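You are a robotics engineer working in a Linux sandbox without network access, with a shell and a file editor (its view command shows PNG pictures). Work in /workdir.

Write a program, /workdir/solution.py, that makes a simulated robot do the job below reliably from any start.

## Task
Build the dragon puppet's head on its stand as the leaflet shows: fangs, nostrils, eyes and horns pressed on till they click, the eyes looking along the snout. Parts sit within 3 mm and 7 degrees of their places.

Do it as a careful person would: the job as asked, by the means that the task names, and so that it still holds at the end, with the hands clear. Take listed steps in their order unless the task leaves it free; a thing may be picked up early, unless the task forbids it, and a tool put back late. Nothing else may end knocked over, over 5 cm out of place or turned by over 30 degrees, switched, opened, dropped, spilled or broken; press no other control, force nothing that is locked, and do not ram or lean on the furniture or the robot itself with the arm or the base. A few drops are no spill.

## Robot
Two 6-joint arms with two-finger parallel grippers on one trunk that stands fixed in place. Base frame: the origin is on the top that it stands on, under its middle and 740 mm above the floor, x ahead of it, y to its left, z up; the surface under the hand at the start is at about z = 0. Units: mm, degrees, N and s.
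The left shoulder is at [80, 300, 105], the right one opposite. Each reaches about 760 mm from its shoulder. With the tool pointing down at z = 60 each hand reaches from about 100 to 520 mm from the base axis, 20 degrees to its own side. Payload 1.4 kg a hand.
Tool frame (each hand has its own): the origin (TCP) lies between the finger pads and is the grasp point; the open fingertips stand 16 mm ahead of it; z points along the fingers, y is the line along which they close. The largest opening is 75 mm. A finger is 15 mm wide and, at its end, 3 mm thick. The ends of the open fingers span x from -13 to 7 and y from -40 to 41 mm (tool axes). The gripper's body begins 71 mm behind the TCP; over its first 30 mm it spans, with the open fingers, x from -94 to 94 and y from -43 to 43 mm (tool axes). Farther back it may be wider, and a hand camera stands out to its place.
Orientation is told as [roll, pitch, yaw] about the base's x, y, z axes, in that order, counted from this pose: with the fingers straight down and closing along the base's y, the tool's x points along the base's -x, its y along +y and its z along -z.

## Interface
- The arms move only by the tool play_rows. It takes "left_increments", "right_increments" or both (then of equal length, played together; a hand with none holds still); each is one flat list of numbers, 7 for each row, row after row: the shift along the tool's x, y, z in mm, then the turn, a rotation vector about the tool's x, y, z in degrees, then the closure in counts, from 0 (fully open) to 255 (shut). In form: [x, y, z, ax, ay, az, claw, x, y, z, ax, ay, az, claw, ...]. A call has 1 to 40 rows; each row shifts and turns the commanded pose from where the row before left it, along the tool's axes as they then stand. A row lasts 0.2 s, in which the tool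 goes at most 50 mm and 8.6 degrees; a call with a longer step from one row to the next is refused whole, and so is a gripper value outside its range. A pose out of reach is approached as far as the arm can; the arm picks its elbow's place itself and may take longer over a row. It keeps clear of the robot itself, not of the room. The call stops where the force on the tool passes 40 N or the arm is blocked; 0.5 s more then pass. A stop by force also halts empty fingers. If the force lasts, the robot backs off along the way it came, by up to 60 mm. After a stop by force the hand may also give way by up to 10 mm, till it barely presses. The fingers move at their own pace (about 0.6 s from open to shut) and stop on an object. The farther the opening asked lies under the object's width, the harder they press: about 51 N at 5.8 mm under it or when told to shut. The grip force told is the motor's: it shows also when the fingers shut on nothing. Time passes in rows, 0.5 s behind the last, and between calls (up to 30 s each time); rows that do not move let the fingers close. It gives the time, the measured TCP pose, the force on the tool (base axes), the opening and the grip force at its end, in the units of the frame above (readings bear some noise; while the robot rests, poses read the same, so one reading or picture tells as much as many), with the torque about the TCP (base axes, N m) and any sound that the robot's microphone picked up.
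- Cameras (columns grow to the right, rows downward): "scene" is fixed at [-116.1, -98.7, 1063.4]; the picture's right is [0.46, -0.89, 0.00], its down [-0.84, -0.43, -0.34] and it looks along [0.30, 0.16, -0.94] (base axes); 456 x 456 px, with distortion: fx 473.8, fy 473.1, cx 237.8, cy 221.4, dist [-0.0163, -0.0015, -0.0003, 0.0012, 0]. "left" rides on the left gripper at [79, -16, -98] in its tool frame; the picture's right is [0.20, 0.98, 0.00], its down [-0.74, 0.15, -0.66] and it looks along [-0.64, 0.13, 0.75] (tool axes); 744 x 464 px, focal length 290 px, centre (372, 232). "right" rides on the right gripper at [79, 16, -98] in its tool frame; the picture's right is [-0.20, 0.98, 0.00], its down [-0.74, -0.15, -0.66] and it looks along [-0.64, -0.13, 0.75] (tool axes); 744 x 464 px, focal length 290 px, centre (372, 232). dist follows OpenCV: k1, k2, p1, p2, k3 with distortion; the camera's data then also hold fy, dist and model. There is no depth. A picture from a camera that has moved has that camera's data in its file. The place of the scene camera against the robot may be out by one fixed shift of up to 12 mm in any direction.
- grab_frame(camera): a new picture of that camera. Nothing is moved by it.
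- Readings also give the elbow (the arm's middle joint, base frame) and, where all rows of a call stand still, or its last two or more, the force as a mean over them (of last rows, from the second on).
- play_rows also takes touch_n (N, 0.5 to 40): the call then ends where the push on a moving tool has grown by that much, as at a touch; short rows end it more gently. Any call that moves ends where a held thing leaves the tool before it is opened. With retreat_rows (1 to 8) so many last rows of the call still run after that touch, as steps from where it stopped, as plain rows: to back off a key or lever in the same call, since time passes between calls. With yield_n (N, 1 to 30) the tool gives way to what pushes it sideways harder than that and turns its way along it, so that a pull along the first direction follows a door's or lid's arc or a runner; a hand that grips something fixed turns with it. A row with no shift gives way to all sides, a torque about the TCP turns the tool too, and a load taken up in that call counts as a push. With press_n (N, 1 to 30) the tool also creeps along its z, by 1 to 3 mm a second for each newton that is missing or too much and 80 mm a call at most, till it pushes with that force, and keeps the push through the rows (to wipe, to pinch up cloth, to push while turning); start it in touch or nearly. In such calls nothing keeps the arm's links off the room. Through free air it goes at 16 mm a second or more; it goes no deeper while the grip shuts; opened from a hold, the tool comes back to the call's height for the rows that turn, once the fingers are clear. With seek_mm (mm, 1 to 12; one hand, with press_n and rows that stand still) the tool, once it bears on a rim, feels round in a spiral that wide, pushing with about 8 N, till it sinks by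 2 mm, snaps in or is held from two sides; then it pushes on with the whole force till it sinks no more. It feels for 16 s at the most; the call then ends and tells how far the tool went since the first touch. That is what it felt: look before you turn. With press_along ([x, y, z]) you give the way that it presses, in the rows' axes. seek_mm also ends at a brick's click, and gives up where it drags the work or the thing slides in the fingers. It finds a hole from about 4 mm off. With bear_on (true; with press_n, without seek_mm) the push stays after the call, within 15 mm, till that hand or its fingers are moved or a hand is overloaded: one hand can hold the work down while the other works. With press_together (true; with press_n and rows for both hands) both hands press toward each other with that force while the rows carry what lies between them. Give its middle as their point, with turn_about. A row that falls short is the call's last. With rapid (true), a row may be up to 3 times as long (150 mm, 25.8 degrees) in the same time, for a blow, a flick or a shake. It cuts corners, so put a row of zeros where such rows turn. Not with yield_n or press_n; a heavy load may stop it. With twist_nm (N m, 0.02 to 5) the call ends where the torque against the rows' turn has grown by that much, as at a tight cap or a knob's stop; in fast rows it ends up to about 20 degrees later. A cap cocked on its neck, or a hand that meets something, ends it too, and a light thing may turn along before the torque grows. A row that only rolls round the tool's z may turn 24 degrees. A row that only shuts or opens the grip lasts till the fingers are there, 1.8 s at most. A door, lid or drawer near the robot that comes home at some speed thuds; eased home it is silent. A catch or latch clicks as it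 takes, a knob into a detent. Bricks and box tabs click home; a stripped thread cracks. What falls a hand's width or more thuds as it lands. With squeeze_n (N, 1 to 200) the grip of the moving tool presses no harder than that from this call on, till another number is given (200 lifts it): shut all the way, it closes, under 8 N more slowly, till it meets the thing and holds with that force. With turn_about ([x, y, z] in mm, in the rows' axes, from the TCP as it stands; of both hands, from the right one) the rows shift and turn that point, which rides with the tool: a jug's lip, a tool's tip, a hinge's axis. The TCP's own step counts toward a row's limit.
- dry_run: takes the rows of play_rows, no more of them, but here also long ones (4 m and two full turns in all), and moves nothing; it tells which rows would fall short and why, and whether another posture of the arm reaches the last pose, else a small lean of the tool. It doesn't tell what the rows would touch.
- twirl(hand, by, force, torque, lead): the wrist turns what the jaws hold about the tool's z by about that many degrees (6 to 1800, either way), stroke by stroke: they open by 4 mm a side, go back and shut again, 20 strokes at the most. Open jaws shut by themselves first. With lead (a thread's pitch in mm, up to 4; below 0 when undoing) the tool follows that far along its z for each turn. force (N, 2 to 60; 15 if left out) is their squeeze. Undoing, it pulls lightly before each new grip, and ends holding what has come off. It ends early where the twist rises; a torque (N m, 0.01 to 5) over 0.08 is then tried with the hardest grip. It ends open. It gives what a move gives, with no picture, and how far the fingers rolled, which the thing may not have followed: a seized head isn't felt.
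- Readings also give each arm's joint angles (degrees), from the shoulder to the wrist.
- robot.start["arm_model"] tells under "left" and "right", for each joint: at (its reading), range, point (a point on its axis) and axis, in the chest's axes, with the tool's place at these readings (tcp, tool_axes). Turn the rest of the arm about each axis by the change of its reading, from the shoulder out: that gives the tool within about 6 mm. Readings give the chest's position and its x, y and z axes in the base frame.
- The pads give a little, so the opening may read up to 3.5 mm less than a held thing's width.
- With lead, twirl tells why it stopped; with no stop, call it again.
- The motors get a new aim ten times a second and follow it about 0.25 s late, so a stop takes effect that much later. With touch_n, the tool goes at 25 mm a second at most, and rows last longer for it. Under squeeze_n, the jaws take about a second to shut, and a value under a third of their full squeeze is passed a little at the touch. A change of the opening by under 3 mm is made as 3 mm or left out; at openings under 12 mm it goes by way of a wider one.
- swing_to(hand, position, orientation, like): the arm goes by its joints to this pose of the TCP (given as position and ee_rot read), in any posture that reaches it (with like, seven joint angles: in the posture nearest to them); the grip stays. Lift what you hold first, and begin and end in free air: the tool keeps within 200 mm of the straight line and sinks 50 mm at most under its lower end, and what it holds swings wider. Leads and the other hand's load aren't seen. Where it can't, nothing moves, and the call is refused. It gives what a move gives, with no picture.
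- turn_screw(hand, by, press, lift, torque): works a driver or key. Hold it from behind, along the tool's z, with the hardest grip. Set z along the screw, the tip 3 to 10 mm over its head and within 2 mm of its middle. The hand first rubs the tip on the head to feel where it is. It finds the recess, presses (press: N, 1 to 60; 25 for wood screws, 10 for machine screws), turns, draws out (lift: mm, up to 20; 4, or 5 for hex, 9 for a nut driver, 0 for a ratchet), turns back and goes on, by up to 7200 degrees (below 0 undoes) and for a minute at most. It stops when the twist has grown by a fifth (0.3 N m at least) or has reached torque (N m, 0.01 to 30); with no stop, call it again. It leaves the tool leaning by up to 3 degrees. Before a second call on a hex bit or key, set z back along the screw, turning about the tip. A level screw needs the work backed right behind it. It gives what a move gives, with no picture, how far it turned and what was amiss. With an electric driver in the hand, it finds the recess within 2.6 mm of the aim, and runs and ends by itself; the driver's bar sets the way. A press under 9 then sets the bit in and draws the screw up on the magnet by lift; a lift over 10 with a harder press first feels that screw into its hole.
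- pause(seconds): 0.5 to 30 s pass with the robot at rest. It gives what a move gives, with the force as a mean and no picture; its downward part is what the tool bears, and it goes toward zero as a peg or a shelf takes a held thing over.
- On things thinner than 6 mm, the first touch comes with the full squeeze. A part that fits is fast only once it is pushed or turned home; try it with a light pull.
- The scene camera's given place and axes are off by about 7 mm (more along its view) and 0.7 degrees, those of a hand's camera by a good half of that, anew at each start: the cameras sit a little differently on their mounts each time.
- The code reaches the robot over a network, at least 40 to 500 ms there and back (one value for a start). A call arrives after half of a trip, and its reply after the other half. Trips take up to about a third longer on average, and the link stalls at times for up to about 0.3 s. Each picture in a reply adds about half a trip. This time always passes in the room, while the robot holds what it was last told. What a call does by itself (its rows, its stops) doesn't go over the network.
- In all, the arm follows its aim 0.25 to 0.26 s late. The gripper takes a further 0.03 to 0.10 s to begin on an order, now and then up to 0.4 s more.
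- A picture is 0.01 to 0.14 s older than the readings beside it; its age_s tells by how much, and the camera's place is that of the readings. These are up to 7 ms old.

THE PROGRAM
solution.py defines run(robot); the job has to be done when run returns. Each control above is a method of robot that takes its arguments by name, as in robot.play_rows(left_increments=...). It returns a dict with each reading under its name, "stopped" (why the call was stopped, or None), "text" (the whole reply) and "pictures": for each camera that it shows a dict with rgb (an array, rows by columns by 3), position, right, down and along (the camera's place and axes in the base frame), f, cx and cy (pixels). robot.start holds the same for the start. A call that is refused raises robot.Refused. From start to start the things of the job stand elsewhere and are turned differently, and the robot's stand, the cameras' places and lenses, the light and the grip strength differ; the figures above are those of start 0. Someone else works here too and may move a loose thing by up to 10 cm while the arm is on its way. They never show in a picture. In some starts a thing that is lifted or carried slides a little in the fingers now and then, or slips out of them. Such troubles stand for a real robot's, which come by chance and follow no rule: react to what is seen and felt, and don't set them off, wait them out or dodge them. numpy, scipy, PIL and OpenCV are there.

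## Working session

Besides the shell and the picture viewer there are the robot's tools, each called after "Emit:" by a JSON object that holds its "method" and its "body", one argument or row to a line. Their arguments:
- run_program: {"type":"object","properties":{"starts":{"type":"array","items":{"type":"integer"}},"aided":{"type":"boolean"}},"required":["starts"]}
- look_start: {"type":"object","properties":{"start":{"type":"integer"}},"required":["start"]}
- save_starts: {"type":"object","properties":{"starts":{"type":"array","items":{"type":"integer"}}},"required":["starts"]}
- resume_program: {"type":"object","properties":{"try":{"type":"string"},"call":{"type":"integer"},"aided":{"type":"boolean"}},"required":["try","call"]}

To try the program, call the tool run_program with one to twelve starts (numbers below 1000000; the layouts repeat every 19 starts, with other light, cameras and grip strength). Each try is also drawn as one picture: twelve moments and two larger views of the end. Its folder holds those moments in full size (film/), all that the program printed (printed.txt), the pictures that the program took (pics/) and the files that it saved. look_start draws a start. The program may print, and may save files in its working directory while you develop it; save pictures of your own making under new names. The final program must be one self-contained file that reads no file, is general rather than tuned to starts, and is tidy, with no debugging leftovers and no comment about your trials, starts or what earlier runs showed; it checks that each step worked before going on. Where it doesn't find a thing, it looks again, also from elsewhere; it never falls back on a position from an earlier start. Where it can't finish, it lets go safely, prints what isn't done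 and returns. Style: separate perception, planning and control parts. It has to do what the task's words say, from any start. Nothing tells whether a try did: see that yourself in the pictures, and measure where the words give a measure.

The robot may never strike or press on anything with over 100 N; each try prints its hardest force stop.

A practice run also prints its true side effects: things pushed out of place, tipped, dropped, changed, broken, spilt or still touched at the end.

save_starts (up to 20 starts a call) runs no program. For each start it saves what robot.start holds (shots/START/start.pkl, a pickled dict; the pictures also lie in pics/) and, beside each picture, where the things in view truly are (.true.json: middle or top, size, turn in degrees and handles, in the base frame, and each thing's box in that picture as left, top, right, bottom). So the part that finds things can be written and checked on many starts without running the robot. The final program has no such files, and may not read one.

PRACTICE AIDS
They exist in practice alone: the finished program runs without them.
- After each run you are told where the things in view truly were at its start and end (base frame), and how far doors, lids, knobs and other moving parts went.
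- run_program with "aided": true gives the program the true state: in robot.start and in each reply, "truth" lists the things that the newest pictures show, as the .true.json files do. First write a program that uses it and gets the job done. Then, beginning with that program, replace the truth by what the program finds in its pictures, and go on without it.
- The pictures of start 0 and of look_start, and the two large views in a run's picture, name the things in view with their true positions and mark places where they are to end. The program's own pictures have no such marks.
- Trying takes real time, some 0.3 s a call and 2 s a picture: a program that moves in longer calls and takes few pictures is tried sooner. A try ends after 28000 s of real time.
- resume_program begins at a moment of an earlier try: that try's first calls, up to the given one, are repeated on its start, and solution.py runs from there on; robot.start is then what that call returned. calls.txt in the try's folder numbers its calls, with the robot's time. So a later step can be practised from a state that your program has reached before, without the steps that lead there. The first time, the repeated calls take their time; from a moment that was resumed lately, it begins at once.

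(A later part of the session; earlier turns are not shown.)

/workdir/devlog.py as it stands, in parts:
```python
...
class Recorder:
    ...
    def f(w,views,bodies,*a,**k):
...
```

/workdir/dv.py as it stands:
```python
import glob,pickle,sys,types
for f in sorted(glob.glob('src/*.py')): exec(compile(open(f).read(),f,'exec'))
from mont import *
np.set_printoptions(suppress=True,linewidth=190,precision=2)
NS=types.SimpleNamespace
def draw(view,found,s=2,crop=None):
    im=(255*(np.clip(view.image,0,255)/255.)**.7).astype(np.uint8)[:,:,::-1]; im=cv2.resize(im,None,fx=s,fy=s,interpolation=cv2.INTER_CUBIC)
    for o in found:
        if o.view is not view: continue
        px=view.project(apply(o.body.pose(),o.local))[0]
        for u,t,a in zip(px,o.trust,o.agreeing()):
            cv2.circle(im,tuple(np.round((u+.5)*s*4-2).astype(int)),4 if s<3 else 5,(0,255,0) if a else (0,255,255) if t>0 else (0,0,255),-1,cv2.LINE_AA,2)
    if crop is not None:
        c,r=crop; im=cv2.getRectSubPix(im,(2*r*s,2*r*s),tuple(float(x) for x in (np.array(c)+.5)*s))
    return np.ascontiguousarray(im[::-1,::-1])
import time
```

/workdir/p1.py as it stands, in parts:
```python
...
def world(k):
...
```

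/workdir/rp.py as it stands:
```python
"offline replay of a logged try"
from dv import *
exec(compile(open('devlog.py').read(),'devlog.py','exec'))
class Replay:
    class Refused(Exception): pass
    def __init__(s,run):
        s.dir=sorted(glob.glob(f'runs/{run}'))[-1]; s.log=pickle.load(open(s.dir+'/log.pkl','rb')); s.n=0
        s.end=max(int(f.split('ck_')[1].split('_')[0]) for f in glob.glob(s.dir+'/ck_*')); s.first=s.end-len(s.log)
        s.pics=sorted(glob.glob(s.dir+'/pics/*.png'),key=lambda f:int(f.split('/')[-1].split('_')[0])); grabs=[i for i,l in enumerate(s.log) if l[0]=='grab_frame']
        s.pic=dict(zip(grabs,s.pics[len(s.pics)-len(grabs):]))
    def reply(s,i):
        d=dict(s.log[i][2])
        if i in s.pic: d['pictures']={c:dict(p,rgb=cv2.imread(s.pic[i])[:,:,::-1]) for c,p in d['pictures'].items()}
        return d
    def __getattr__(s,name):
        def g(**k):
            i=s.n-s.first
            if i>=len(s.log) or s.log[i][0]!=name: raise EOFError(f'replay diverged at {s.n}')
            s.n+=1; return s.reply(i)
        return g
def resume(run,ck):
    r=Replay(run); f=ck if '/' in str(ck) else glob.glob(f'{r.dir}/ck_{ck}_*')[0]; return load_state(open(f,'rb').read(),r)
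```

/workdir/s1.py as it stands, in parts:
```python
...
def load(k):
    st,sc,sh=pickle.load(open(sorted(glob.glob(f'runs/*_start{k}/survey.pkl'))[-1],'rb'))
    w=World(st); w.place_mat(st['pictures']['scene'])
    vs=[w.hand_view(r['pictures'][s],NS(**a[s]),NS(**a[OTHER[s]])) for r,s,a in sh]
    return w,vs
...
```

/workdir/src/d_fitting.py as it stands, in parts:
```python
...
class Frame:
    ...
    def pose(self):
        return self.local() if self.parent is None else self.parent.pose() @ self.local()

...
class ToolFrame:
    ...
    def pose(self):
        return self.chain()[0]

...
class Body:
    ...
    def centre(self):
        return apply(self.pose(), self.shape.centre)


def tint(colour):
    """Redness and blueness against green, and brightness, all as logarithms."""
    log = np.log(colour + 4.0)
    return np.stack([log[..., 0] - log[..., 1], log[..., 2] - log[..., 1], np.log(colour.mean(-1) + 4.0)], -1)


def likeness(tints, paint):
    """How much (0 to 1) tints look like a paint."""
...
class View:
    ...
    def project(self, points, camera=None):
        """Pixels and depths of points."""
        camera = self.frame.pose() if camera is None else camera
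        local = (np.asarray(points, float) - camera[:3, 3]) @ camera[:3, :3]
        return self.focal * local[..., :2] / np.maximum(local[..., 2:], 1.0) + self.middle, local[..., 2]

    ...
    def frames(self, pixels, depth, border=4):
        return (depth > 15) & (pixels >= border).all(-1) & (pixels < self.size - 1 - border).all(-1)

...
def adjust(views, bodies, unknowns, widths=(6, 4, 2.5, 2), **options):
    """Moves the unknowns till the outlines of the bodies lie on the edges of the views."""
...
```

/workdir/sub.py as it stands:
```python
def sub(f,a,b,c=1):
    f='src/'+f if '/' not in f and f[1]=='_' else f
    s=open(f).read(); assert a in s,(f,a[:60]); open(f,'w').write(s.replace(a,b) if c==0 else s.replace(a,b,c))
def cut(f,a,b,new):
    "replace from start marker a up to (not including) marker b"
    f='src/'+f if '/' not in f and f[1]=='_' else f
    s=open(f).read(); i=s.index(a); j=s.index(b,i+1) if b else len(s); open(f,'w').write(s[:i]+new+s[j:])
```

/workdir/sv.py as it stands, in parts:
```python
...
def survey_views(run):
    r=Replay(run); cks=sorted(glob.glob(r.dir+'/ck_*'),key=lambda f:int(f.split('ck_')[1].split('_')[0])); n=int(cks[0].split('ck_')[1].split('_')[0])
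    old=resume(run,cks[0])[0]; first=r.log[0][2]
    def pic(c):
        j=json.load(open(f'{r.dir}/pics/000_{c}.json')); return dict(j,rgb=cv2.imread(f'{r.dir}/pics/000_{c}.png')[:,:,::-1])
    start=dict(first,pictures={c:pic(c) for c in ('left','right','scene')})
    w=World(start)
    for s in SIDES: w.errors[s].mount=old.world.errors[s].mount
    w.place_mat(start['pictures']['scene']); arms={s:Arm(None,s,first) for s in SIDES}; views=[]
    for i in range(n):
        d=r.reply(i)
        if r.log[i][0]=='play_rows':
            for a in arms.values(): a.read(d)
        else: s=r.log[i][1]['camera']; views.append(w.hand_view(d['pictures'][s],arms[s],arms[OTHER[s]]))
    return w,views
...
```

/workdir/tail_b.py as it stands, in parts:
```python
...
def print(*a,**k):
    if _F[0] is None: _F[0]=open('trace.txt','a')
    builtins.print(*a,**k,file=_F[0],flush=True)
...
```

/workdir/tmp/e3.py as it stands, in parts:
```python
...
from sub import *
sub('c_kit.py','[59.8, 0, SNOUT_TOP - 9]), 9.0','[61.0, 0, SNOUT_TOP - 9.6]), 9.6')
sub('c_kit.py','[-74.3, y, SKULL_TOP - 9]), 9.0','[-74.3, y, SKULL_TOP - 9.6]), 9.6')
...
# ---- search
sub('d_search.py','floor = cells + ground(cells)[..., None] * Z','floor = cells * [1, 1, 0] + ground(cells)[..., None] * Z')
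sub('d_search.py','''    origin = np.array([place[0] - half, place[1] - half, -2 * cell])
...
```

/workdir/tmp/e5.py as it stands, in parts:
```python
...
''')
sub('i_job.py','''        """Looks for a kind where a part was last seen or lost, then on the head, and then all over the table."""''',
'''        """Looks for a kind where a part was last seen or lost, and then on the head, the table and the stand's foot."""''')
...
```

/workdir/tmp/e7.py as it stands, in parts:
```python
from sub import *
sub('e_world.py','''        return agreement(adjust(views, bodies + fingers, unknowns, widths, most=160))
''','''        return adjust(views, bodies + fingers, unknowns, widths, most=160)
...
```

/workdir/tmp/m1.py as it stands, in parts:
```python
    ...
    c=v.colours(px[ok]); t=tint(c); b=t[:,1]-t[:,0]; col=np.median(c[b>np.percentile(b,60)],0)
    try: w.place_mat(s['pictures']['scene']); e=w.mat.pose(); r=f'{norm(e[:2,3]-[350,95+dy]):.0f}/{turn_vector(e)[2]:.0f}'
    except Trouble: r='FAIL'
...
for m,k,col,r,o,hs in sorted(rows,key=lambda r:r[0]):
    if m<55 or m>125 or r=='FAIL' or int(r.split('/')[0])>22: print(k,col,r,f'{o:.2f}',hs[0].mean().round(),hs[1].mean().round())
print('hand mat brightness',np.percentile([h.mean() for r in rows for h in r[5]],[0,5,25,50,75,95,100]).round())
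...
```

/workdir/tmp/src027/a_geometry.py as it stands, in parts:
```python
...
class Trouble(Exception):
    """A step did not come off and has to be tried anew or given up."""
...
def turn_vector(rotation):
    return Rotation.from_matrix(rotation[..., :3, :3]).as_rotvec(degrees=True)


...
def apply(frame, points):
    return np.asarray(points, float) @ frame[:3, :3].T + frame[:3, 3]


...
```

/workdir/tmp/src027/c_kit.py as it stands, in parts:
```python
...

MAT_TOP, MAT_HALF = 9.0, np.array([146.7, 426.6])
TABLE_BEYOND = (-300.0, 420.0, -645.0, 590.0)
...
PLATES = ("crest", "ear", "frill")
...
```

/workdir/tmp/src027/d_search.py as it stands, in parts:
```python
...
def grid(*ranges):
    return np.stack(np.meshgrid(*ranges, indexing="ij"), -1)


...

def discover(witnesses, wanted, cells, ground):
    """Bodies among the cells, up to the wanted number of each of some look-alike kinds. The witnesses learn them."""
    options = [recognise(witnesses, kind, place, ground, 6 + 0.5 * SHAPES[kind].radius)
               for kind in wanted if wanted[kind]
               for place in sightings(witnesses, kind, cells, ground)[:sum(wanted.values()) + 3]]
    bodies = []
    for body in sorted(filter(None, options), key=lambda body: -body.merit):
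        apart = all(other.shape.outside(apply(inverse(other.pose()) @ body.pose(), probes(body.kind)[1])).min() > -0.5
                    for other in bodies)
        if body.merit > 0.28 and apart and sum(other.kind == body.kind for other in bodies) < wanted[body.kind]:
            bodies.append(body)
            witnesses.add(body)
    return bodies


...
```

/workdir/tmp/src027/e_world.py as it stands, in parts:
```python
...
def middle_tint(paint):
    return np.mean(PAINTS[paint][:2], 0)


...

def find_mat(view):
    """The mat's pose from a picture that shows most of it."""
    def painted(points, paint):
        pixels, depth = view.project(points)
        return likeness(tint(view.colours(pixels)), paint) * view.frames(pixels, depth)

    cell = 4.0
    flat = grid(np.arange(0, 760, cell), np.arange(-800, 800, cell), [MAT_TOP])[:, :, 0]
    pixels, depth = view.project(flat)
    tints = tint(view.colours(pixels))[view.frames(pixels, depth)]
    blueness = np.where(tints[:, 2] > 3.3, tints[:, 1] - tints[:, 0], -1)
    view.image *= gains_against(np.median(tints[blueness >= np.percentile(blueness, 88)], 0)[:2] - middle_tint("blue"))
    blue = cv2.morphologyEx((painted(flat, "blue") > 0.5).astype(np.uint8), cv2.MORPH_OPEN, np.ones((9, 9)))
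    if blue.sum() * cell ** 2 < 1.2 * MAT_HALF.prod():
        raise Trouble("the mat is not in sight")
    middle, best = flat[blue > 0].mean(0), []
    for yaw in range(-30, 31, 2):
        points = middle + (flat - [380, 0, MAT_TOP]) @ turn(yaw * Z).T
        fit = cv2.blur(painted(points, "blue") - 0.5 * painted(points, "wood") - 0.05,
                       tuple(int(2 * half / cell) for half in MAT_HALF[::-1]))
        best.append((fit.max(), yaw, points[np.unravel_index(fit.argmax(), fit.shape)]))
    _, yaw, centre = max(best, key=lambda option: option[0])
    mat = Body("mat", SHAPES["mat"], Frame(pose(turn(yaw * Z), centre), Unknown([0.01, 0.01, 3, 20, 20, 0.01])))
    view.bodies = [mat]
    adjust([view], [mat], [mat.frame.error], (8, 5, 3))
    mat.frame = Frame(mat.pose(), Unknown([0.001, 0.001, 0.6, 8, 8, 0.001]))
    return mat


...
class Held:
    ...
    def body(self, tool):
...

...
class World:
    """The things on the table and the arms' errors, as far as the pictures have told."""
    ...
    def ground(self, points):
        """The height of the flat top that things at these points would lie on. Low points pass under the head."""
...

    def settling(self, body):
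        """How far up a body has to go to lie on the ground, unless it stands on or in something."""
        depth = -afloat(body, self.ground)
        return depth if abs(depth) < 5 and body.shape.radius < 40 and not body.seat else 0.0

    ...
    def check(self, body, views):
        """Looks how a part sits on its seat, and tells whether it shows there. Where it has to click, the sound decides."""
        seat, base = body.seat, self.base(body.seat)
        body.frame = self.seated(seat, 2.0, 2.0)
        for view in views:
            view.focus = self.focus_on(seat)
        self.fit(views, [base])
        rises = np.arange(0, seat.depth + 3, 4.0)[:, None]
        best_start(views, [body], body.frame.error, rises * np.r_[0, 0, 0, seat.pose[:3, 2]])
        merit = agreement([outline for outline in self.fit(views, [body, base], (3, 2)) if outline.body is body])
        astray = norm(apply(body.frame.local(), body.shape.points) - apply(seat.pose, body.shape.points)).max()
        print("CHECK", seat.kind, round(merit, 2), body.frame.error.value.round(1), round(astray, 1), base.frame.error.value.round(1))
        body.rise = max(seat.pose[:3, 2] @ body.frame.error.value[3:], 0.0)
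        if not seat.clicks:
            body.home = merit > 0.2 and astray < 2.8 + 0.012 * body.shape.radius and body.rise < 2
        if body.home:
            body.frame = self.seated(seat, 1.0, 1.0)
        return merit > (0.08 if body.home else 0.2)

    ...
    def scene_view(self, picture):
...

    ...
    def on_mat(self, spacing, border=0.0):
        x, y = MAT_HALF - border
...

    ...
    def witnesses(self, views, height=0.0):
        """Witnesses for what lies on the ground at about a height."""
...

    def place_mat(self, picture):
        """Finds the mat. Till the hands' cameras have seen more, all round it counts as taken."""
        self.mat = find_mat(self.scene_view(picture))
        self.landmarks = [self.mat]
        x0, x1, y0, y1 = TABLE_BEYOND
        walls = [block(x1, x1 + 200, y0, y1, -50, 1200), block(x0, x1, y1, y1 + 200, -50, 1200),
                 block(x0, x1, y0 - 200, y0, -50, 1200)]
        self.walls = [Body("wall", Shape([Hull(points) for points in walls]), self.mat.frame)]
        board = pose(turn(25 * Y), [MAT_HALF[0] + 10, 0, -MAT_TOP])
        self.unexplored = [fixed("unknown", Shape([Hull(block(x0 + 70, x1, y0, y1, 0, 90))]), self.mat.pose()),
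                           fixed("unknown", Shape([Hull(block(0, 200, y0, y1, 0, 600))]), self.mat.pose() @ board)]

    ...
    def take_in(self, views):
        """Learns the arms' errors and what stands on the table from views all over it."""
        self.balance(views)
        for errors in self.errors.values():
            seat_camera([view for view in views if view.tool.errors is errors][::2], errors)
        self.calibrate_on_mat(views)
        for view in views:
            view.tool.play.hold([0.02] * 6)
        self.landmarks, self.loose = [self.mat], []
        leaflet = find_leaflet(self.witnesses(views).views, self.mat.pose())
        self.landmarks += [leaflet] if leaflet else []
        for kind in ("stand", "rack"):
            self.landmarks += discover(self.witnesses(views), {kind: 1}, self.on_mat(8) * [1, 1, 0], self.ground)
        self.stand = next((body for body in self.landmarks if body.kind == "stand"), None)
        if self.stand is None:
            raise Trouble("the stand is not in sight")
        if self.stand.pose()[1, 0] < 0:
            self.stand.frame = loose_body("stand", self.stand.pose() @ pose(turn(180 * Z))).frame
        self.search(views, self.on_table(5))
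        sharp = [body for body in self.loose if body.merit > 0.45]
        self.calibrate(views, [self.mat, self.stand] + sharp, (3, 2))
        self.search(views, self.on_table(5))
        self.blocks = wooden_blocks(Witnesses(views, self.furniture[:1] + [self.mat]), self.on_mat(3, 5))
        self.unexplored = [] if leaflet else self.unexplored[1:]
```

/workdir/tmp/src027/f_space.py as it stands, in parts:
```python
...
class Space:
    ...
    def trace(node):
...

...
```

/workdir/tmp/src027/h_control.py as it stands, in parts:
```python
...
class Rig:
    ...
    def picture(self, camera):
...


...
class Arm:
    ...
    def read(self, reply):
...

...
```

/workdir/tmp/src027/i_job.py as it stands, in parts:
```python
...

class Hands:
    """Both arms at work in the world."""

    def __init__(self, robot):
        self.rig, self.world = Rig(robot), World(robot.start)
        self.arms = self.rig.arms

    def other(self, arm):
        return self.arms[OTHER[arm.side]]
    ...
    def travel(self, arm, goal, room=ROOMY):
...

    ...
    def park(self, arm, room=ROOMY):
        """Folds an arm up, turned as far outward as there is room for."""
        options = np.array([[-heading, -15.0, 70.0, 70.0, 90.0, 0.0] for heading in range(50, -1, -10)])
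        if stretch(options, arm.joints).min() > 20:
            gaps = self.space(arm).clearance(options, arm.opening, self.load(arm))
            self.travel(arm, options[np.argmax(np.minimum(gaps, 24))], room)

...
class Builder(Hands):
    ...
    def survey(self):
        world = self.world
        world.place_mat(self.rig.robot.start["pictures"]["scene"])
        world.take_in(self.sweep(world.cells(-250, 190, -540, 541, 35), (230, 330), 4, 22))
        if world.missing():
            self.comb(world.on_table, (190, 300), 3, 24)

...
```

```bash
cd /workdir && export OMP_NUM_THREADS=1 OPENBLAS_NUM_THREADS=1 && cat > tmp/e9.py <<'EOF'
from sub import *
cut('e_world.py','def find_mat(view):','    middle, best = flat[blue > 0]','''def expose_for_mat(view, points):
    """Tones a picture so that the bluest of the points take on the mat's usual colour."""
    pixels, depth = view.project(points)
    colours = view.colours(pixels)[view.frames(pixels, depth)]
    blueness = tint(colours) @ [-1, 1, 0] * (colours.mean(1) > 23)
    bluest = blueness >= np.percentile(blueness, 88)
    power = np.clip(middle_tint("blue") @ [-1, 1] / np.median(blueness[bluest]), 1, 2)
    view.image = np.float32((view.image / np.median(colours[bluest], 0)) ** power * FELT)


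def find_mat(views):
    """The mat's pose from pictures that together show most of it."""
    def painted(points, paint):
        shown = [(view, *view.project(points)) for view in views]
        return np.max([likeness(tint(view.colours(pixels)), paint) * view.frames(pixels, depth)
                       for view, pixels, depth in shown], 0)

    cell = 4.0
    flat = grid(np.arange(0, 760, cell), np.arange(-800, 800, cell), [MAT_TOP])[:, :, 0]
    for view in views:
        expose_for_mat(view, flat)
    blue = cv2.morphologyEx((painted(flat, "blue") > 0.5).astype(np.uint8), cv2.MORPH_OPEN, np.ones((9, 9)))
    if blue.sum() * cell ** 2 < 1.2 * MAT_HALF.prod():
        raise Trouble("the mat is not in sight")
''')
sub('e_world.py','''    view.bodies = [mat]
    adjust([view], [mat], [mat.frame.error], (8, 5, 3))''','''    for view in views:
        view.bodies = [mat]
    adjust(views, [mat], [mat.frame.error], (8, 5, 3))''')
sub('e_world.py','''    def place_mat(self, picture):''','''    def place_mat(self, views):''')
sub('e_world.py','find_mat(self.scene_view(picture))','find_mat(views)')
sub('c_kit.py','MAT_TOP, MAT_HALF = 9.0, np.array([146.7, 426.6])','MAT_TOP, MAT_HALF, FELT = 9.0, np.array([146.7, 426.6]), np.array([51.0, 60.0, 76.5])')
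sub('i_job.py','''        world.place_mat(self.rig.robot.start["pictures"]["scene"])
''','''        try:
            world.place_mat([world.scene_view(self.rig.robot.start["pictures"]["scene"])])
        except Trouble:
            for arm in self.arms.values():
                self.travel(arm, folded(0))
            world.place_mat([world.scene_view(self.rig.picture("scene")), *map(self.look, self.arms.values())])
''')
sub('i_job.py','''np.array([[-heading, -15.0, 70.0, 70.0, 90.0, 0.0] for heading in range(50, -1, -10)])''','''np.array([folded(heading) for heading in range(50, -1, -10)])''')
sub('i_job.py','''class Hands:''','''def folded(heading):
    """The joint angles of an arm that is folded up and turned outward by some degrees."""
    return np.array([-heading, -15.0, 70.0, 70.0, 90.0, 0.0])


class Hands:''')
sub('./sv.py',"w.place_mat(start['pictures']['scene'])","w.place_mat([w.scene_view(start['pictures']['scene'])])")
sub('./tmp/m1.py',"w.place_mat(s['pictures']['scene'])","w.place_mat([v])")
sub('./tmp/m1.py',"if m<55 or m>125","if m>125")
EOF
PYTHONPATH=.:$PYTHONPATH python3 tmp/e9.py; grep -l "place_mat" *.py tmp/*.py | tr '\n' ' '; PYTHONPATH=.:$PYTHONPATH python3 tmp/m1.py | cut -d']' -f2 | cut -d' ' -f2 | tr '\n' ' '; echo; grep -n "crest\|ear" runs/027_start21/trace.txt | head -8 | cut -c1-150; cat src/g_grasping.py
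```

```text
p1.py s1.py solution.py sv.py tmp/e3.py tmp/e9.py tmp/m1.py 35/0 28/-0 39/-0 41/0 23/-1 31/-0 27/0 30/-0 23/-1 25/0 35/0 FAIL    
100:REVIEW crest71/1.0
101:crest: no way to get at the crest
102:REVIEW crest64/1.0 crest62/1.0
103:crest: no way to get at the crest
104:REVIEW crest61/1.0 crest51/1.0
105:crest: no way to get at the crest
106:REVIEW crest58/1.0 crest50/1.0
107:crest: no way to get at the crest


# ======================================================================
# Planning: grips and ways to carry a part
# ======================================================================

STANDOFF = 28.0
HOVER, APPROACH = 2.5, 13.0
PUSH = 30.0
HOLD_DOWN = 14.0
NUDGE = 32.0
GOOD_ENOUGH, STOPOVER, HANDOVER = 4.5, 2.0, 4.0
HAND_CORNERS = np.array([(104, 0, -93), (104, 0, -126), (-60, 0, -38)] + [(x, y, -66) for x in (-97, -45, 7) for y in (-46, 46)])
SHUT_TIP = block(-4.5, 6.8, -2.7, 2.7, FINGERTIP, FINGERTIP)
FINGER_END = np.array([(x, y, z) for y in (0, 2.8) for x, z in ((6.8, FINGERTIP), (1, FINGERTIP), (-4.5, FINGERTIP))]
                      + [(x, y, z) for x, y, z in ((6.8, 4, 7), (-12, 4, 7), (6.8, 5.6, -2), (-20, 5.6, -2))])

# Grips: the tool's pose in the part's axes, the part's width, how far to open round it, and what speaks against it.
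Grips = collections.namedtuple("Grips", "tools widths openings costs")
# One carry: the arm, its grip, the part's pose before and after, its cost, whether it ends at
# the "seat", on the "ground" or in the other "hand", and the grip that the other hand then takes.
Carry = collections.namedtuple("Carry", "side grip start goal cost to onward", defaults=[None])


def chosen(grips, index):
    return Grips(*(field[index] for field in grips))


def joined(*several):
    return Grips(*map(np.concatenate, zip(*several)))


def spread_out(frames, points):
    """The same points in each of several frames."""
    return points @ frames[:, :3, :3].transpose(0, 2, 1) + frames[:, None, :3, 3]


def pad_margin(x, z):
    """How far points (tool axes) lie within the face of a finger."""
    return np.min([FINGERTIP - 0.7 - z, 6.6 - x, (x + 5 + 0.9 * (13.7 - z)) * 0.74, z + 16], 0)


def grips_in(kind, zone, count):
    """Random grips in a zone of a kind that lie well on the pads and leave the rest of the part alone."""
    across = zone.across * RANDOM.choice([-1, 1], (count, 1))
    # Cubing draws a share of the directions toward the part's own axes.
    along = unit(np.cross(across, RANDOM.normal(size=(count, 3)) ** RANDOM.choice([1, 1, 3], (count, 1)) + 1e-6))
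    axes = np.stack([np.cross(across, along), across, along], -1)
    on_pad = np.c_[RANDOM.uniform(-5, 3, count), np.zeros(count), np.minimum(RANDOM.uniform(2, 14, count), 13)]
    tools = poses(axes, RANDOM.choice(zone.points, count) - (axes @ on_pad[..., None])[..., 0])
    # Fingers that reach below the part's shoulder would meet its seat first, so most are lifted clear of that.
    lowest = (tools[:, 2, :3] @ (FINGER_END * [1, 0, 1]).T).min(1) + tools[:, 2, 3]
    lift = np.maximum(SHOULDERS.get(kind, -np.inf) + RANDOM.uniform(1.3, 3.0, count) - lowest, 0)
    tools[:, 2, 3] += np.where((lift < 7) & (RANDOM.random(count) < 0.8), lift, 0)
    local = (zone.points - tools[:, None, :3, 3]) @ axes
    cover = np.clip(pad_margin(local[..., 0], local[..., 2]) / 2.0, 0, 1).sum(1) / zone.enough
    spare = RANDOM.choice([5.5, 9.0, 14.0], count)
    grips = Grips(tools, np.full(count, zone.width), np.minimum(zone.width + spare, FULL_OPENING),
                  zone.drawback + 5 * (1 - np.minimum(cover, 1)) + 0.4 * (spare < 10) + 1.2 * (spare < 7))
    grips = chosen(grips, cover > 0.5)
    hand = spread_out(grips.tools, hand_balls("left", zone.width + 1.5)[:, :3])
    near = norm(hand - SHAPES[kind].centre) < SHAPES[kind].radius
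    clash = np.zeros(near.shape, bool)
    clash[near] = SHAPES[kind].contains(hand[near], 0.2)
    return chosen(grips, ~clash.any(1))


@functools.cache
def grips_on(kind):
    count = 3000 if kind in SPUN else 9000 if kind == "eye" else 5000
    grips = joined(*(grips_in(kind, zone, count) for zone in ZONES[kind]))
    if kind == "eye":
        spins = poses(turns_about(Z, RANDOM.uniform(0, 360, len(grips.tools))), np.zeros(3))
        grips = grips._replace(tools=spins @ grips.tools)
    return grips


def alike_poses(kind, frame, step=12):
    """All poses that leave a part as it is at this one."""
    if kind not in SPUN:
        return frame @ np.array(sameness(kind))
    towards = Z if abs(frame[2, 2]) < 0.95 else X
    return pose(frames_along(frame[:3, 2], towards), frame[:3, 3]) @ poses(turns_about(Z, np.arange(0, 360, step)), np.zeros(3))


def pushing_aims(chain, point, force):
    """How far beyond its joints an arm has to aim to push with a force at a point."""
    return joint_torques(chain, point, force) / STIFFNESS


def leverage(chain, place):
    """How far (degrees a newton) the wrist has to aim beyond itself to press a part home."""
    return norm(pushing_aims(chain, place[..., :3, 3], -place[..., :3, 2])[..., 3:])


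class Station:
    """Places at which a hand may be on a part. It comes with open fingers along its z, and carries along lift."""

    def __init__(self, space, places, lift, least=0.2, push=None, surcharge=0.0):
        self.space, self.places, self.lift, self.least, self.push = space, places, lift, least, push
        self.surcharge = surcharge + np.zeros(len(places))

    def rough_costs(self, grips):
        """For each grip and place what speaks against it, going by the joints and the fingertips alone."""
        errors, tools = self.space.errors, self.places[None] @ grips.tools[:, None]
        lowest = (tools[..., 2, :3] @ HAND_CORNERS.T).min(-1) + tools[..., 2, 3]
        rows, columns = np.nonzero((lowest > 3) & (tools[..., 2, 2] < 0.5))
        joints = backward(errors.side, inverse(errors.ground.pose()) @ tools[rows, columns]) - errors.offsets.value
        good = reachable(joints, 2)
        rows, columns, joints = rows[good], columns[good], joints[good]
        tools = tools[rows, columns]
        cost = 3 * np.exp(-joint_margin(joints) / 4) + self.surcharge[columns] + self.space.wariness(tools)
        room = self.space.distances(spread_out(tools, HAND_CORNERS), 20.0).min(1) - 3
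        cost += np.where(room > 0, 2.5 * np.exp(-np.abs(room) / 6), np.inf)
        if self.push is not None:
            beyond = pushing_aims(errors.chain(joints + errors.offsets.value), self.places[columns, :3, 3], self.push)
            cost += 0.05 * norm(beyond[:, 3:]) + 0.2 * np.maximum(0, -joint_margin(joints + beyond))
        for s, widths in itertools.product((1, -1), (grips.widths, grips.openings)):
            live = np.nonzero(np.isfinite(cost))[0]
            ends = (FINGER_END + widths[rows[live], None, None] / 2 * Y) * [1, s, 1]
            room = self.space.distances(spread_out(tools[live], ends), 6.0).min(1)
            cost[live] += np.where(room > self.least, 0.6 * np.exp(-np.maximum(room - self.least, 0)), np.inf)
        costs = np.full((len(grips.tools), len(self.places)), np.inf)
        costs[rows, columns] = cost
        return costs

    def room_costs(self, grips, columns):
        """What more speaks against each grip at its place once the whole arm and its way are reckoned with."""
        tools = self.places[columns] @ grips.tools
        costs = np.zeros(len(tools))
        for shift, widths in ((0 * Z, grips.openings), (-STANDOFF * tools[:, :3, 2], grips.openings),
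                              (-0.4 * STANDOFF * tools[:, :3, 2], grips.openings), (self.lift, grips.widths)):
            for width in np.unique(widths):
                todo = np.nonzero((widths == width) & np.isfinite(costs))[0]
                if len(todo):
                    joints = self.space.errors.joints_for(moved_by(tools, shift)[todo])
                    room = self.space.clearance(joints, width, spare=3.0)
                    costs[todo] += np.where((room > self.least) & reachable(joints, 1.5),
                                            0.4 * np.exp(-np.maximum(room, 0) / 2), np.inf)
        return costs


def best_grips(grips, stations, keep=1, rounds=12):
    """The grips that serve best at all the stations, with their whole costs, and for each its place in each."""
    tables = []
    for station in stations:
        table = station.rough_costs(grips)
        good = np.isfinite(table).any(1)
        grips, tables = chosen(grips, good), [earlier[good] for earlier in tables + [table]]
    sure = [np.full(table.shape, np.inf) for table in tables]
    for number in range(rounds):
        hope = grips.costs + sum(np.minimum(a, b).min(1) for a, b in zip(tables, sure))
        known = grips.costs + sum(table.min(1) for table in sure)
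        open_ = np.nonzero(hope < np.sort(np.r_[known, [np.inf] * keep])[keep - 1] - 0.6)[0]
        if not len(open_):
            break
        rows = open_[np.argsort(hope[open_] + 0.4 * number * RANDOM.random(len(open_)))[:200]]
        for station, table, exact in zip(stations, tables, sure):
            columns = (table[rows] + 0.2 * number * RANDOM.random(table[rows].shape)).argmin(1)
            new = table[rows, columns] < exact[rows].min(1)
            at = rows[new], columns[new]
            exact[at] = table[at] + station.room_costs(chosen(grips, at[0]), at[1])
            table[at] = np.inf
    known = grips.costs + sum(table.min(1) for table in sure)
    best = np.argsort(known)[:min(keep, np.isfinite(known).sum())]
    return chosen(grips._replace(costs=known), best), [table[best].argmin(1) for table in sure]


def plan_poke(space, spots, way, force):
    """A tool pose at which shut fingers can push on one of the spots along a way, and that spot."""
    count = 6000
    axes = frames_along(way + RANDOM.normal(size=(count, 3)) * 0.45, RANDOM.normal(size=(count, 3)))
    corners = SHUT_TIP @ axes.transpose(0, 2, 1)
    touched = RANDOM.choice(spots, count)
    tools = poses(axes, touched - corners.mean(1) - np.ptp(corners @ way, axis=1)[:, None] / 2 * way)
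    joints, back = (space.errors.joints_for(moved_by(tools, -way * height)) for height in (6, STANDOFF))
    beyond = pushing_aims(space.errors.chain_at(joints), touched, force * way)
    margin = np.min([joint_margin(each) for each in (joints, back, joints + beyond)], 0)
    costs = np.where((margin > 2) & (axes[:, :, 2] @ way > 0.55), 3 * np.exp(-np.abs(margin) / 5), np.inf)
    costs += 2 * (1 - axes[:, :, 2] @ way) + 0.05 * norm(beyond[:, 3:]) + space.wariness(tools)
    best = np.argsort(costs)[:min(400, np.isfinite(costs).sum())]
    things = Space(space.errors, [body for body in space.bodies if body.kind not in ("arm", "finger")])
    robot = Space(space.errors, [body for body in space.bodies if body.kind in ("arm", "finger")])
    for postures in (joints[best], back[best]):
        room, apart = things.clearance(postures, 0.0, spare=3.0), robot.clearance(postures, 0.0)
        costs[best] += np.where((room > 2.5) & (apart > 15), 6 * np.exp(-np.abs(apart - 15) / 6), np.inf)
    if not np.isfinite(costs[best]).any():
        raise NoWay("there is no room for a hand to push")
    index = best[costs[best].argmin()]
    return tools[index], touched[index]


def plan_nudge(space, body, ground):
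    """A tool pose from which shut fingers can sweep a part into more room, their shift, and its cost."""
    count, centre = 3000, body.centre()
    points, floor = apply(body.pose(), body.shape.balls(2.0, 0.0)[:, :3]), ground(centre[None])[0]
    points = RANDOM.permutation(points)[:300]
    ways = turns_about(Z, np.arange(0, 360, 10)) @ X
    others = Space(None, [other for other in space.bodies if other.kind != "table" and (other.kind != "mat" or not floor)])
    rooms = np.array([others.distances(points + step * ways[:, None]).min(1) for step in (0, 6, 15, NUDGE)])
    strain = np.min([np.abs(norm((centre + NUDGE * ways - arm_base(side))[:, :2]) - 330) for side in SIDES], 0)
    drawbacks = np.where((rooms[1:] > np.minimum(rooms[0] - 0.3, 5)).all(0) & (ground(centre + 1.5 * NUDGE * ways) == floor),
                         strain / 15 - np.minimum(rooms[-1], 16) / 2, np.inf)
    index = RANDOM.integers(len(ways), size=count)
    ways, heights = ways[index], RANDOM.uniform(floor + 1, points[:, 2].max() - 1.6, count)
    axes = frames_along(RANDOM.normal(size=(count, 3)) * 0.4 - Z, RANDOM.normal(size=(count, 3)))
    tips = SHUT_TIP @ axes.transpose(0, 2, 1)
    in_lane = (points[:, 2] > heights[:, None]) & (np.abs(np.cross(ways, Z) @ (points - centre).T) < 7)
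    behind = np.where(in_lane, ways @ (centre - points).T, 0).max(1) + np.ptp(tips @ ways[..., None], axis=1)[:, 0] / 2 + 2.5
    places = (centre - behind[:, None] * ways - tips.mean(1)) * [1, 1, 0] + (heights - tips[..., 2].min(1))[:, None] * Z
    tools = poses(axes, places)
    stages = [space.errors.joints_for(moved_by(tools, shift))
              for shift in (0 * Z, STANDOFF * Z, 0.3 * NUDGE * ways, NUDGE * ways, NUDGE * ways + STANDOFF * Z)]
    costs = drawbacks[index] + 4 * (heights - floor) / (points[:, 2].max() - floor) + 3 * (axes[:, :, 2] * ways).sum(1) ** 2
    costs[~np.all([reachable(joints) for joints in stages], 0) | ~in_lane.any(1)] = np.inf
    costs[space.distances(spread_out(tools, SHUT_TIP), 3.0).min(1) < 0.3] = np.inf
    best = np.argsort(costs)[:min(300, np.isfinite(costs).sum())]
    for joints in stages:
        best = best[space.clearance(joints[best], 0.0, spare=3.0) > 0.3]
    return [(tools[k], NUDGE * ways[k], costs[k]) for k in best[:1]]


def resting(kind, up, yaw, spot):
    """The pose of a kind that lies on a spot with its direction up pointing up."""
    shape, rotation = SHAPES[kind], turn(yaw * Z) @ turn_onto(up, Z)
    return pose(rotation, spot + (shape.centre @ up - (shape.points @ up).min()) * Z - rotation @ shape.centre)


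def askew(kind, rest, tilt):
    """A resting pose tilted by a rotation vector, still touching the ground."""
    shape = SHAPES[kind]
    tilted = turned_about(rest, turn(tilt), apply(rest, shape.centre))
    return shifted(tilted, (apply(rest, shape.points)[:, 2].min() - apply(tilted, shape.points)[:, 2].min()) * Z)


def fallen(kind, frame):
    """The pose that a part comes to rest in when it is let go askew."""
    tilt = angle_between(frame[:3, 2], Z)
    change = min((tilt - angle_between(up, Z) for up, _ in RESTS[kind]), key=abs)
    return askew(kind, frame, change * unit(np.cross(frame[:3, 2], Z))) if kind in TURNED else frame


def between_hands(side, opening, other_tools, other_opening):
    """About the least gap between one hand and the other at each of some poses in its axes."""
    bodies = hand_bodies(Frame(np.eye(4)), opening) + [fixed("arm", CAMERA_BOX[side], np.eye(4))]
    balls = hand_balls(OTHER[side], other_opening)
    centres = spread_out(other_tools, balls[:, :3])
    gaps = [body.shape.outside(centres - body.pose()[:3, 3]) - (8 if body.kind == "arm" else 0) for body in bodies]
    return (np.min(gaps, 0) - balls[:, 3]).min(1)


def hand_pairs(kind, side, givers, takers):
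    """Yields grips in which both hands can be on a part, the best first: the giver's index, the taker, their cost."""
    first, second = (RANDOM.integers(len(grips.costs), size=30000) for grips in (givers, takers))
    same = np.array(sameness(kind)) if kind not in SPUN else alike_poses(kind, np.eye(4))
    takers = chosen(takers, second)._replace(tools=RANDOM.choice(same, len(second)) @ takers.tools[second])
    relative = np.linalg.inv(givers.tools)[first] @ takers.tools
    tips = norm(relative[:, :3, 3] + 8 * relative[:, :3, 2] - 8 * Z)
    costs = givers.costs[first] + takers.costs + np.maximum(relative[:, 2, 2], 0)
    order = np.argsort(costs + RANDOM.random(len(costs)))
    order = order[(relative[order, 2, 2] < 0.55) & (tips[order] > 4)][:3000]
    for index in order:
        giver, taker = chosen(givers, first[index]), chosen(takers, index)
        coming = relative[index] @ poses(np.eye(3), -np.array([0, 12, STANDOFF])[:, None] * Z)
        going = moved_by(relative[index], np.array([0, 12, STANDOFF])[:, None] * Z)
        if all(between_hands(side, *state).min() > 3 for state in (
                (giver.widths, coming[:1], taker.widths), (giver.widths, coming, taker.openings),
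                (giver.openings, going, taker.widths))):
            yield first[index], taker, costs[index]


def meeting_pose(kind, grips, spaces):
    """A pose of a part in the air at which both arms can have their grips on it."""
    count = 5000
    rotations = Rotation.random(count, RANDOM).as_matrix()
    middles = RANDOM.uniform([190, -170, 110], [400, 170, 330], (count, 3))
    parts = poses(rotations, middles - rotations @ SHAPES[kind].centre)
    costs, postures = middles[:, 2] / 150, {}
    for side, grip in grips.items():
        postures[side] = [spaces[side].errors.joints_for(parts @ grip.tools @ pose(None, -back * Z)) for back in (0, 45)]
        margin = np.min([joint_margin(joints) for joints in postures[side]], 0)
        costs += np.where(margin > 3, 3 * np.exp(-np.abs(margin) / 8), np.inf)
    best = np.argsort(costs)[:min(60, np.isfinite(costs).sum())]
    for side, grip in grips.items():
        load = load_balls(SHAPES[kind], inverse(grip.tools))
        for joints in postures[side]:
            best = best[spaces[side].clearance(joints[best], grip.openings, load) > 20]
    for index in best:
        links = link_bodies(ToolFrame(spaces["left"].errors, postures["left"][0][index], 0.0))
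        if Space(spaces["right"].errors, links).clearance(postures["right"][0][index], grips["right"].openings)[0] > 20:
            return parts[index]
    raise NoWay("the hands cannot meet")


class CarryPlanner:
    """Finds how a part gets to its seat: at once, by way of the mat, or from hand to hand."""

    def __init__(self, world, seat, body=None, side=None):
        """It plans for a body that is yet to be gripped, or for what the hand on one side holds."""
        self.world, self.body, self.kind, self.seat = world, body, seat.kind, seat
        self.spaces = {each: world.space(each, without=[body]) for each in SIDES}
        goal = world.seat_pose(seat)
        self.seating = {each: Station(space, alike_poses(self.kind, goal), (seat.depth + APPROACH) * goal[:3, 2],
                                      0.9 if body else -0.3, -0.5 * PUSH * goal[:3, 2]) for each, space in self.spaces.items()}
        if body:
            self.grips, self.start, self.may_seat = grips_on(self.kind), body.pose(), body.sure
            self.pick_from(alike_poses(self.kind, self.start))
        else:
            held = world.held[side]
            self.grips = Grips(*(np.array([field]) for field in held.grip._replace(tools=inverse(held.in_hand()), costs=0.0)))
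            self.start, self.may_seat = world.tools[side].pose() @ held.in_hand(), held.tries < 2
            self.starts, self.picking = self.start[None], {side: []}

    def pick_from(self, starts):
        self.starts, places = starts, moved_by(starts, self.world.settling(self.body) * Z)
        self.picking = {side: [Station(space, places, 20 * Z)] for side, space in self.spaces.items()}

    def carries(self, side, station, to):
        grips, places = best_grips(self.grips, self.picking[side] + [station])
        return [Carry(side, chosen(grips, 0), self.starts[places[0][0] if self.body else 0], station.places[goal],
                      grips.costs[0], to) for goal in places[-1]]

    def direct(self):
        return [carry for side in self.picking if self.may_seat for carry in self.carries(side, self.seating[side], "seat")]

    def outlook(self):
        """About what it costs to bring the body to its seat, and which arm will go for it."""
        nearer = min(SIDES, key=lambda side: norm(self.start[:3, 3] - arm_base(side)))
        return min([(carry.cost, carry.side) for carry in self.direct()] + [(20.0, nearer)])

    def stopovers(self):
        """Poses in which the part may be let go, how far askew (0 to 1) each is, and which rest it then comes to."""
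        kind, spun, options = self.kind, self.kind in SPUN, []
        ways = RESTS[kind] * ((42 if spun else 120) // len(RESTS[kind]))
        for number, ((up, slant), spot) in enumerate(zip(ways, self.world.free_spots(kind, self.body, len(ways)))):
            for rest in alike_poses(kind, resting(kind, up, RANDOM.uniform(0, 360), spot), 30):
                axis = rest[:3, 1] if spun else turn(RANDOM.uniform(0, 360) * Z) @ X
                if not spun or abs(axis[2]) < 0.55:
                    shares = (0, 0.6, -0.6, 1, -1) if slant and abs(axis[2]) < 0.1 else (0,)
                    options += [(askew(kind, rest, share * slant * axis), abs(share), number) for share in shares]
        return map(np.array, zip(*options))

    def prospects(self):
        """Stopovers and, for each arm, grips, all with about what it takes from there till the part is seated."""
        places, slants, rests = self.stopovers()
        every, spun = grips_on(self.kind), self.kind in SPUN
        some = chosen(every, RANDOM.permutation(len(every.costs))[:300 if spun else 1200])
        grips, tables, ahead = {}, {}, {}
        for side, space in self.spaces.items():
            finals = best_grips(every, [self.seating[side]], 100 if spun else 400)[0]
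            grips[side] = joined(finals, some)
            tables[side] = Station(space, places, 20 * Z).rough_costs(grips[side])
            ahead[side] = np.where(np.arange(len(grips[side].costs)) < len(finals.costs), 0.0, np.inf)
        for _ in range(3):
            from_rest = np.full(rests.max() + 1, np.inf)
            for side, table in tables.items():
                costs = (table + (grips[side].costs + ahead[side])[:, None]).min(0)
                np.minimum.at(from_rest, rests[slants == 0], costs[slants == 0])
            from_place = STOPOVER + slants + from_rest[rests]
            ahead = {side: np.minimum(ahead[side], (table + from_place).min(1)) for side, table in tables.items()}
        grips = {side: each._replace(costs=each.costs + ahead[side]) for side, each in grips.items()}
        return places, from_place, {side: chosen(each, np.isfinite(each.costs)) for side, each in grips.items()}

    def by_way_of_ground(self, side):
        places, costs, _ = self.prospects
        good = np.isfinite(costs)
        return self.carries(side, Station(self.spaces[side], places[good], 20 * Z, surcharge=costs[good]), "ground") \
            if good.any() else []

    def from_hand_to_hand(self, side):
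        givers, starts = best_grips(self.grips, self.picking[side], 250) if self.body else (self.grips, [[0]])
        takers = self.prospects[2][OTHER[side]]
        if not len(givers.costs) or not len(takers.costs):
            return []
        for index, taker, cost in itertools.islice(hand_pairs(self.kind, side, givers, takers), 25):
            giver = chosen(givers, index)
            with contextlib.suppress(NoWay):
                goal = meeting_pose(self.kind, {side: giver, OTHER[side]: taker}, self.spaces)
                return [Carry(side, giver, self.starts[starts[0][index]], goal, HANDOVER + cost, "hand", taker)]
        return []

    def options(self):
        options = self.direct()
        for more, wanted in ((self.by_way_of_ground, GOOD_ENOUGH), (self.from_hand_to_hand, GOOD_ENOUGH + HANDOVER + 2)):
            if min((carry.cost for carry in options), default=np.inf) > wanted:
                options += [carry._replace(cost=0.8 * carry.cost + 0.6) for side in self.picking for carry in more(side)]
        return options

    def plan(self):
        """The best carry. As a last resort, wide open fingers meet a long part askew and turn it as they close."""
        options = self.options()
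        for roll in (10, 20) if self.body and self.kind in ("jaw", "skull") else ():
            if not options:
                self.grips = self.grips._replace(openings=np.minimum(self.grips.widths + 12 + 0.6 * roll, FULL_OPENING))
                self.pick_from(self.start @ [turned_about(np.eye(4), turn(s * roll * X), self.body.shape.centre) for s in (1, -1)])
                options = self.options()
        if not options:
            raise NoGrip(f"no way to carry the {self.kind}")
        return min(options, key=lambda carry: carry.cost)

    def plan_nudge(self):
        """The arm that best sweeps the body into more room, its tool's pose before that, and the shift."""
        options = [(side, *nudge) for side, space in self.spaces.items() for nudge in plan_nudge(space, self.body, self.world.ground)]
        if not options or afloat(self.body, self.world.ground) < -5:
            raise Trouble(f"no way to get at the {self.kind}")
        return min(options, key=lambda option: option[-1])[:-1]

    def plan_release(self):
        """A carry that puts the held part down anywhere."""
        (side,), up = self.picking, self.start[2, :3]
        as_held = [resting(self.kind, up, RANDOM.uniform(0, 360), spot) for spot in self.world.free_spots(self.kind, None, 200)]
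        for places in (next(self.stopovers()), np.array(as_held)):
            for carry in self.carries(side, Station(self.spaces[side], places, 20 * Z), "ground"):
                return carry
        raise NoWay(f"there is no place to put the {self.kind} down")

    def plan_press(self):
        """A grip in which to press the body home, such that the other hand can hold the head down."""
        goal = self.world.seat_pose(self.seat)
        options, goals, up = [], alike_poses(self.kind, goal), goal[:3, 2]
        for side, space in self.spaces.items():
            grips, (places,) = best_grips(self.grips, [Station(space, goals, 0 * Z, 0.9, -3 * PUSH * up)], 4)
            options += [Carry(side, chosen(grips, k), shifted(goals[place], self.body.rise * up), goals[place], grips.costs[k], "seat")
                        for k, place in enumerate(places)]
        for carry in sorted(options, key=lambda carry: carry.cost + RANDOM.random()):
            if self.can_hold_down(carry):
                return carry
        raise Trouble(f"no way to press the {self.kind}")

    def can_hold_down(self, carry):
        spots, errors = self.world.holding_spots(self.seat), self.spaces[carry.side].errors
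        if not len(spots) or not self.seat.clicks:
            return True
        arm = arm_bodies(ToolFrame(errors, errors.joints_for(carry.goal @ carry.grip.tools), 0.0), carry.grip.widths)
        space = self.spaces[OTHER[carry.side]]
        with contextlib.suppress(NoWay):
            return plan_poke(Space(space.errors, space.bodies + arm), apply(self.world.base(self.seat).pose(), spots), -Z, HOLD_DOWN)
```

```bash
cd /workdir && export OMP_NUM_THREADS=1 OPENBLAS_NUM_THREADS=1 && sed -i "s/w.place_mat(\([a-z]*\)\['pictures'\]\['scene'\])/w.place_mat([w.scene_view(\1['pictures']['scene'])])/" p1.py s1.py; cat > tmp/m2.py <<'EOF'
from rp import *
s=pickle.load(open('shots/31/start.pkl','rb')); w=World(s); v=w.scene_view(s['pictures']['scene'])
flat = grid(np.arange(0, 760, 4.), np.arange(-800, 800, 4.), [MAT_TOP])[:, :, 0]; expose_for_mat(v,flat)
px,d=v.project(flat); c=v.colours(px); L=likeness(tint(c),'blue')*v.frames(px,d); print((L>.5).sum()*16/MAT_HALF.prod(), np.percentile(tint(c[65:115,150:250]).reshape(-1,3),[10,50,90],axis=0))
import re
t=open('runs/027_start21/trace.txt').read(); cks=sorted(glob.glob('runs/027_start21/ck_*_s8.bin'),key=lambda f:int(f.split('ck_')[1].split('_')[0])); b=resume('027_start21',cks[3])[0]; w=b.world
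for x in w.landmarks+w.blocks+w.unexplored+[x for x in w.loose if x.kind in PLATES]: print(x.kind,x.centre().round(),(x.shape.high-x.shape.low).round(),turn_vector(x.pose()).round())
EOF
PYTHONPATH=.:$PYTHONPATH python3 tmp/m2.py
```

```text
1.4023152262735326 [[-0.19 -0.08  4.18]
 [-0.13  0.06  4.29]
 [ 0.07  0.19  4.37]]
mat [356. 190.   4.] [299. 859.   9.] [-0.  0.  0.]
leaflet [632. 184. 125.] [ 40. 420. 297.] [ 0. 29. -1.]
stand [378. 189.  42.] [200.  90.  65.] [ 0. -0. 90.]
rack [547. 202.   7.] [200.  84.  12.] [ -8.   9. -90.]
block [259.  73.  22.] [30. 27. 26.] [ 0.  0. 34.]
block [288.  71.  22.] [18. 40. 26.] [ 0.  0. 19.]
block [448. -99.  34.] [ 98. 203.  50.] [0. 0. 0.]
block [425. 541.  19.] [20. 26. 20.] [0. 0. 0.]
block [428. 375.  16.] [20. 48. 14.] [0. 0. 4.]
block [471. 365.  16.] [32.  9. 14.] [ 0.  0. 64.]
block [472. 541.  19.] [ 5. 20. 21.] [0. 0. 0.]
frill [ 472. -100.   46.] [108.   4.  68.] [  0.  -0. -90.]
ear [ 417. -175.   36.] [26.  4. 47.] [  1.  -1. -89.]
ear [ 417. -125.   36.] [26.  4. 47.] [  1.  -1. -90.]
crest [418. -50.  31.] [55.  4. 37.] [-0. -0. 90.]
```

```bash
cd /workdir && export OMP_NUM_THREADS=1 OPENBLAS_NUM_THREADS=1 && cat > tmp/e10.py <<'EOF'
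from sub import *
cut('e_world.py','def expose_for_mat(view, points):','    middle, best = flat[blue > 0]','''def blueness(view, points):
    """How much bluer than red a view shows points. It is 0 where it does not show them or is too dark to tell."""
    pixels, depth = view.project(points)
    tints = tint(view.colours(pixels))
    return (tints[..., 1] - tints[..., 0]) * (tints[..., 2] > 3.3) * view.frames(pixels, depth)


def find_mat(views):
    """The mat's pose from pictures that together show most of it. It is the bluest thing, whatever the exposure."""
    def matlike(points):
        shares = np.max([blueness(view, points) / felt for view, felt in zip(views, felts)], 0)
        warmth = np.min([blueness(view, points) for view in views], 0)
        return np.clip(4 * shares - 1.2, 0, 1) - 0.5 * (warmth < -0.35) - 0.05

    cell = 4.0
    flat = grid(np.arange(0, 760, cell), np.arange(-800, 800, cell), [MAT_TOP])[:, :, 0]
    felts = [max(np.percentile(blueness(view, flat), 95), 0.1) for view in views]
    blue = cv2.morphologyEx((matlike(flat) > 0.5).astype(np.uint8), cv2.MORPH_OPEN, np.ones((9, 9)))
    if blue.sum() * cell ** 2 < 1.2 * MAT_HALF.prod():
        raise Trouble("the mat is not in sight")
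''')
sub('e_world.py','''        fit = cv2.blur(painted(points, "blue") - 0.5 * painted(points, "wood") - 0.05,
                       tuple(int(2 * half / cell) for half in MAT_HALF[::-1]))''','''        fit = cv2.blur(matlike(points), tuple(int(2 * half / cell) for half in MAT_HALF[::-1]))''')
sub('c_kit.py','MAT_TOP, MAT_HALF, FELT = 9.0, np.array([146.7, 426.6]), np.array([51.0, 60.0, 76.5])','MAT_TOP, MAT_HALF = 9.0, np.array([146.7, 426.6])')
sub('d_search.py','def discover(witnesses, wanted, cells, ground):','def discover(witnesses, wanted, cells, ground, plausible=bool):')
sub('d_search.py','for body in sorted(filter(None, options), key=lambda body: -body.merit):','for body in sorted(filter(plausible, filter(None, options)), key=lambda body: -body.merit):')
sub('e_world.py','''            self.landmarks += discover(self.witnesses(views), {kind: 1}, self.on_mat(8) * [1, 1, 0], self.ground)
''','''            self.landmarks += discover(self.witnesses(views), {kind: 1}, self.on_mat(8) * [1, 1, 0], self.ground, self.stands_on_mat)
''')
sub('e_world.py','''    def settling(self, body):''','''    def stands_on_mat(self, body):
        return body.pose()[2, 2] > 0.995 and self.ground(apply(body.pose(), 0.8 * body.shape.points)).min() > 0

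    def settling(self, body):''')
EOF
PYTHONPATH=.:$PYTHONPATH python3 tmp/e10.py; (timeout 300 python3 sv.py 027_start21 027_start26 > tmp/o1.txt 2>&1 &) ; PYTHONPATH=.:$PYTHONPATH python3 tmp/m1.py | cut -d']' -f2 | cut -d' ' -f2 | tr '\n' ' '; sleep 75; cat tmp/o1.txt
```

```text
23/0 33/0 28/-0 39/-0 41/0 23/-1 31/-0 27/0 30/-0 24/-1 25/0 35/0 18/-0    
```

```bash
cd /workdir && export OMP_NUM_THREADS=1 OPENBLAS_NUM_THREADS=1 && sleep 20; cat tmp/o1.txt; grep -v "^CHECK\|found\|aligned\|lowered" runs/027_start26/trace.txt | sed -n '18,52p' | cut -c1-130
```

```text
027_start21 59s lea52 sta69 rac65 sku36 jaw71 ton83 fri56 cre74 ear79 ear75 hor78 pin74 hor65 nos78 nos72 fan86 fan81 fan75 fan43 eye37 eye34 {}
027_start26 57s lea45 sta64 rac51 sku63 jaw71 ton84 fri62 cre73 ear90 ear86 hor88 hor74 pin59 nos79 nos67 fan82 fan70 eye67 fan61 fan38 eye30 {}
REVIEW fang62/0.0 eye11/1.0? fang61/0.0
[203] fang left ground 6.9 lean 17 47 w 12.0 26.0 at [220. 313.  15.] to [304. 424.  12.]
REVIEW fang87/1.0
[232] fang left seat 2.4 lean 0 0 w 12.0 26.0 at [303. 425.  10.] to [401. 172.  82.]
[258]   inserted [-0.   0.2  1.1] [-0.5 -0.1  0.2] F [2. 0. 2.] 
[273]   pressed [0.7 0.3 0.7] [-0.3 -0.3  0.5] F [1. 1. 0.] ['snap']
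     r13@123.6 l7@101.2 l11@100.7 l18@99.9 l23@98.4 l1@101.2 r1@127.1
REVIEW fang0/0.0
fang: the fang is not where it was
REVIEW fang22/1.0 eye8/1.0? fang28/1.0
fang: the fang is not where it was
[310] SWEPT 7
  missing {}
REVIEW fang23/1.0 fang21/-0.3
fang: the fang is not where it was
REVIEW fang2/-0.2
fang: the fang is not where it was
[343] SWEPT 7
  missing {}
REVIEW fang26/1.0 eye9/1.0? fang26/1.0
fang: the fang is not where it was
REVIEW fang13/1.0 fang14/1.0
fang: the fang is not where it was
[374] SWEPT 7
  missing {}
REVIEW fang11/0.0 fang13/1.0
fang: the fang is not where it was
REVIEW fang8/1.0
fang: the fang is not where it was
[406] SWEPT 7
  missing {'fang': 1}
REVIEW fang21/1.0 eye8/1.0? fang27/1.0
fang: the fang is not where it was
[431] SWEPT 7
  missing {'fang': 1}
```

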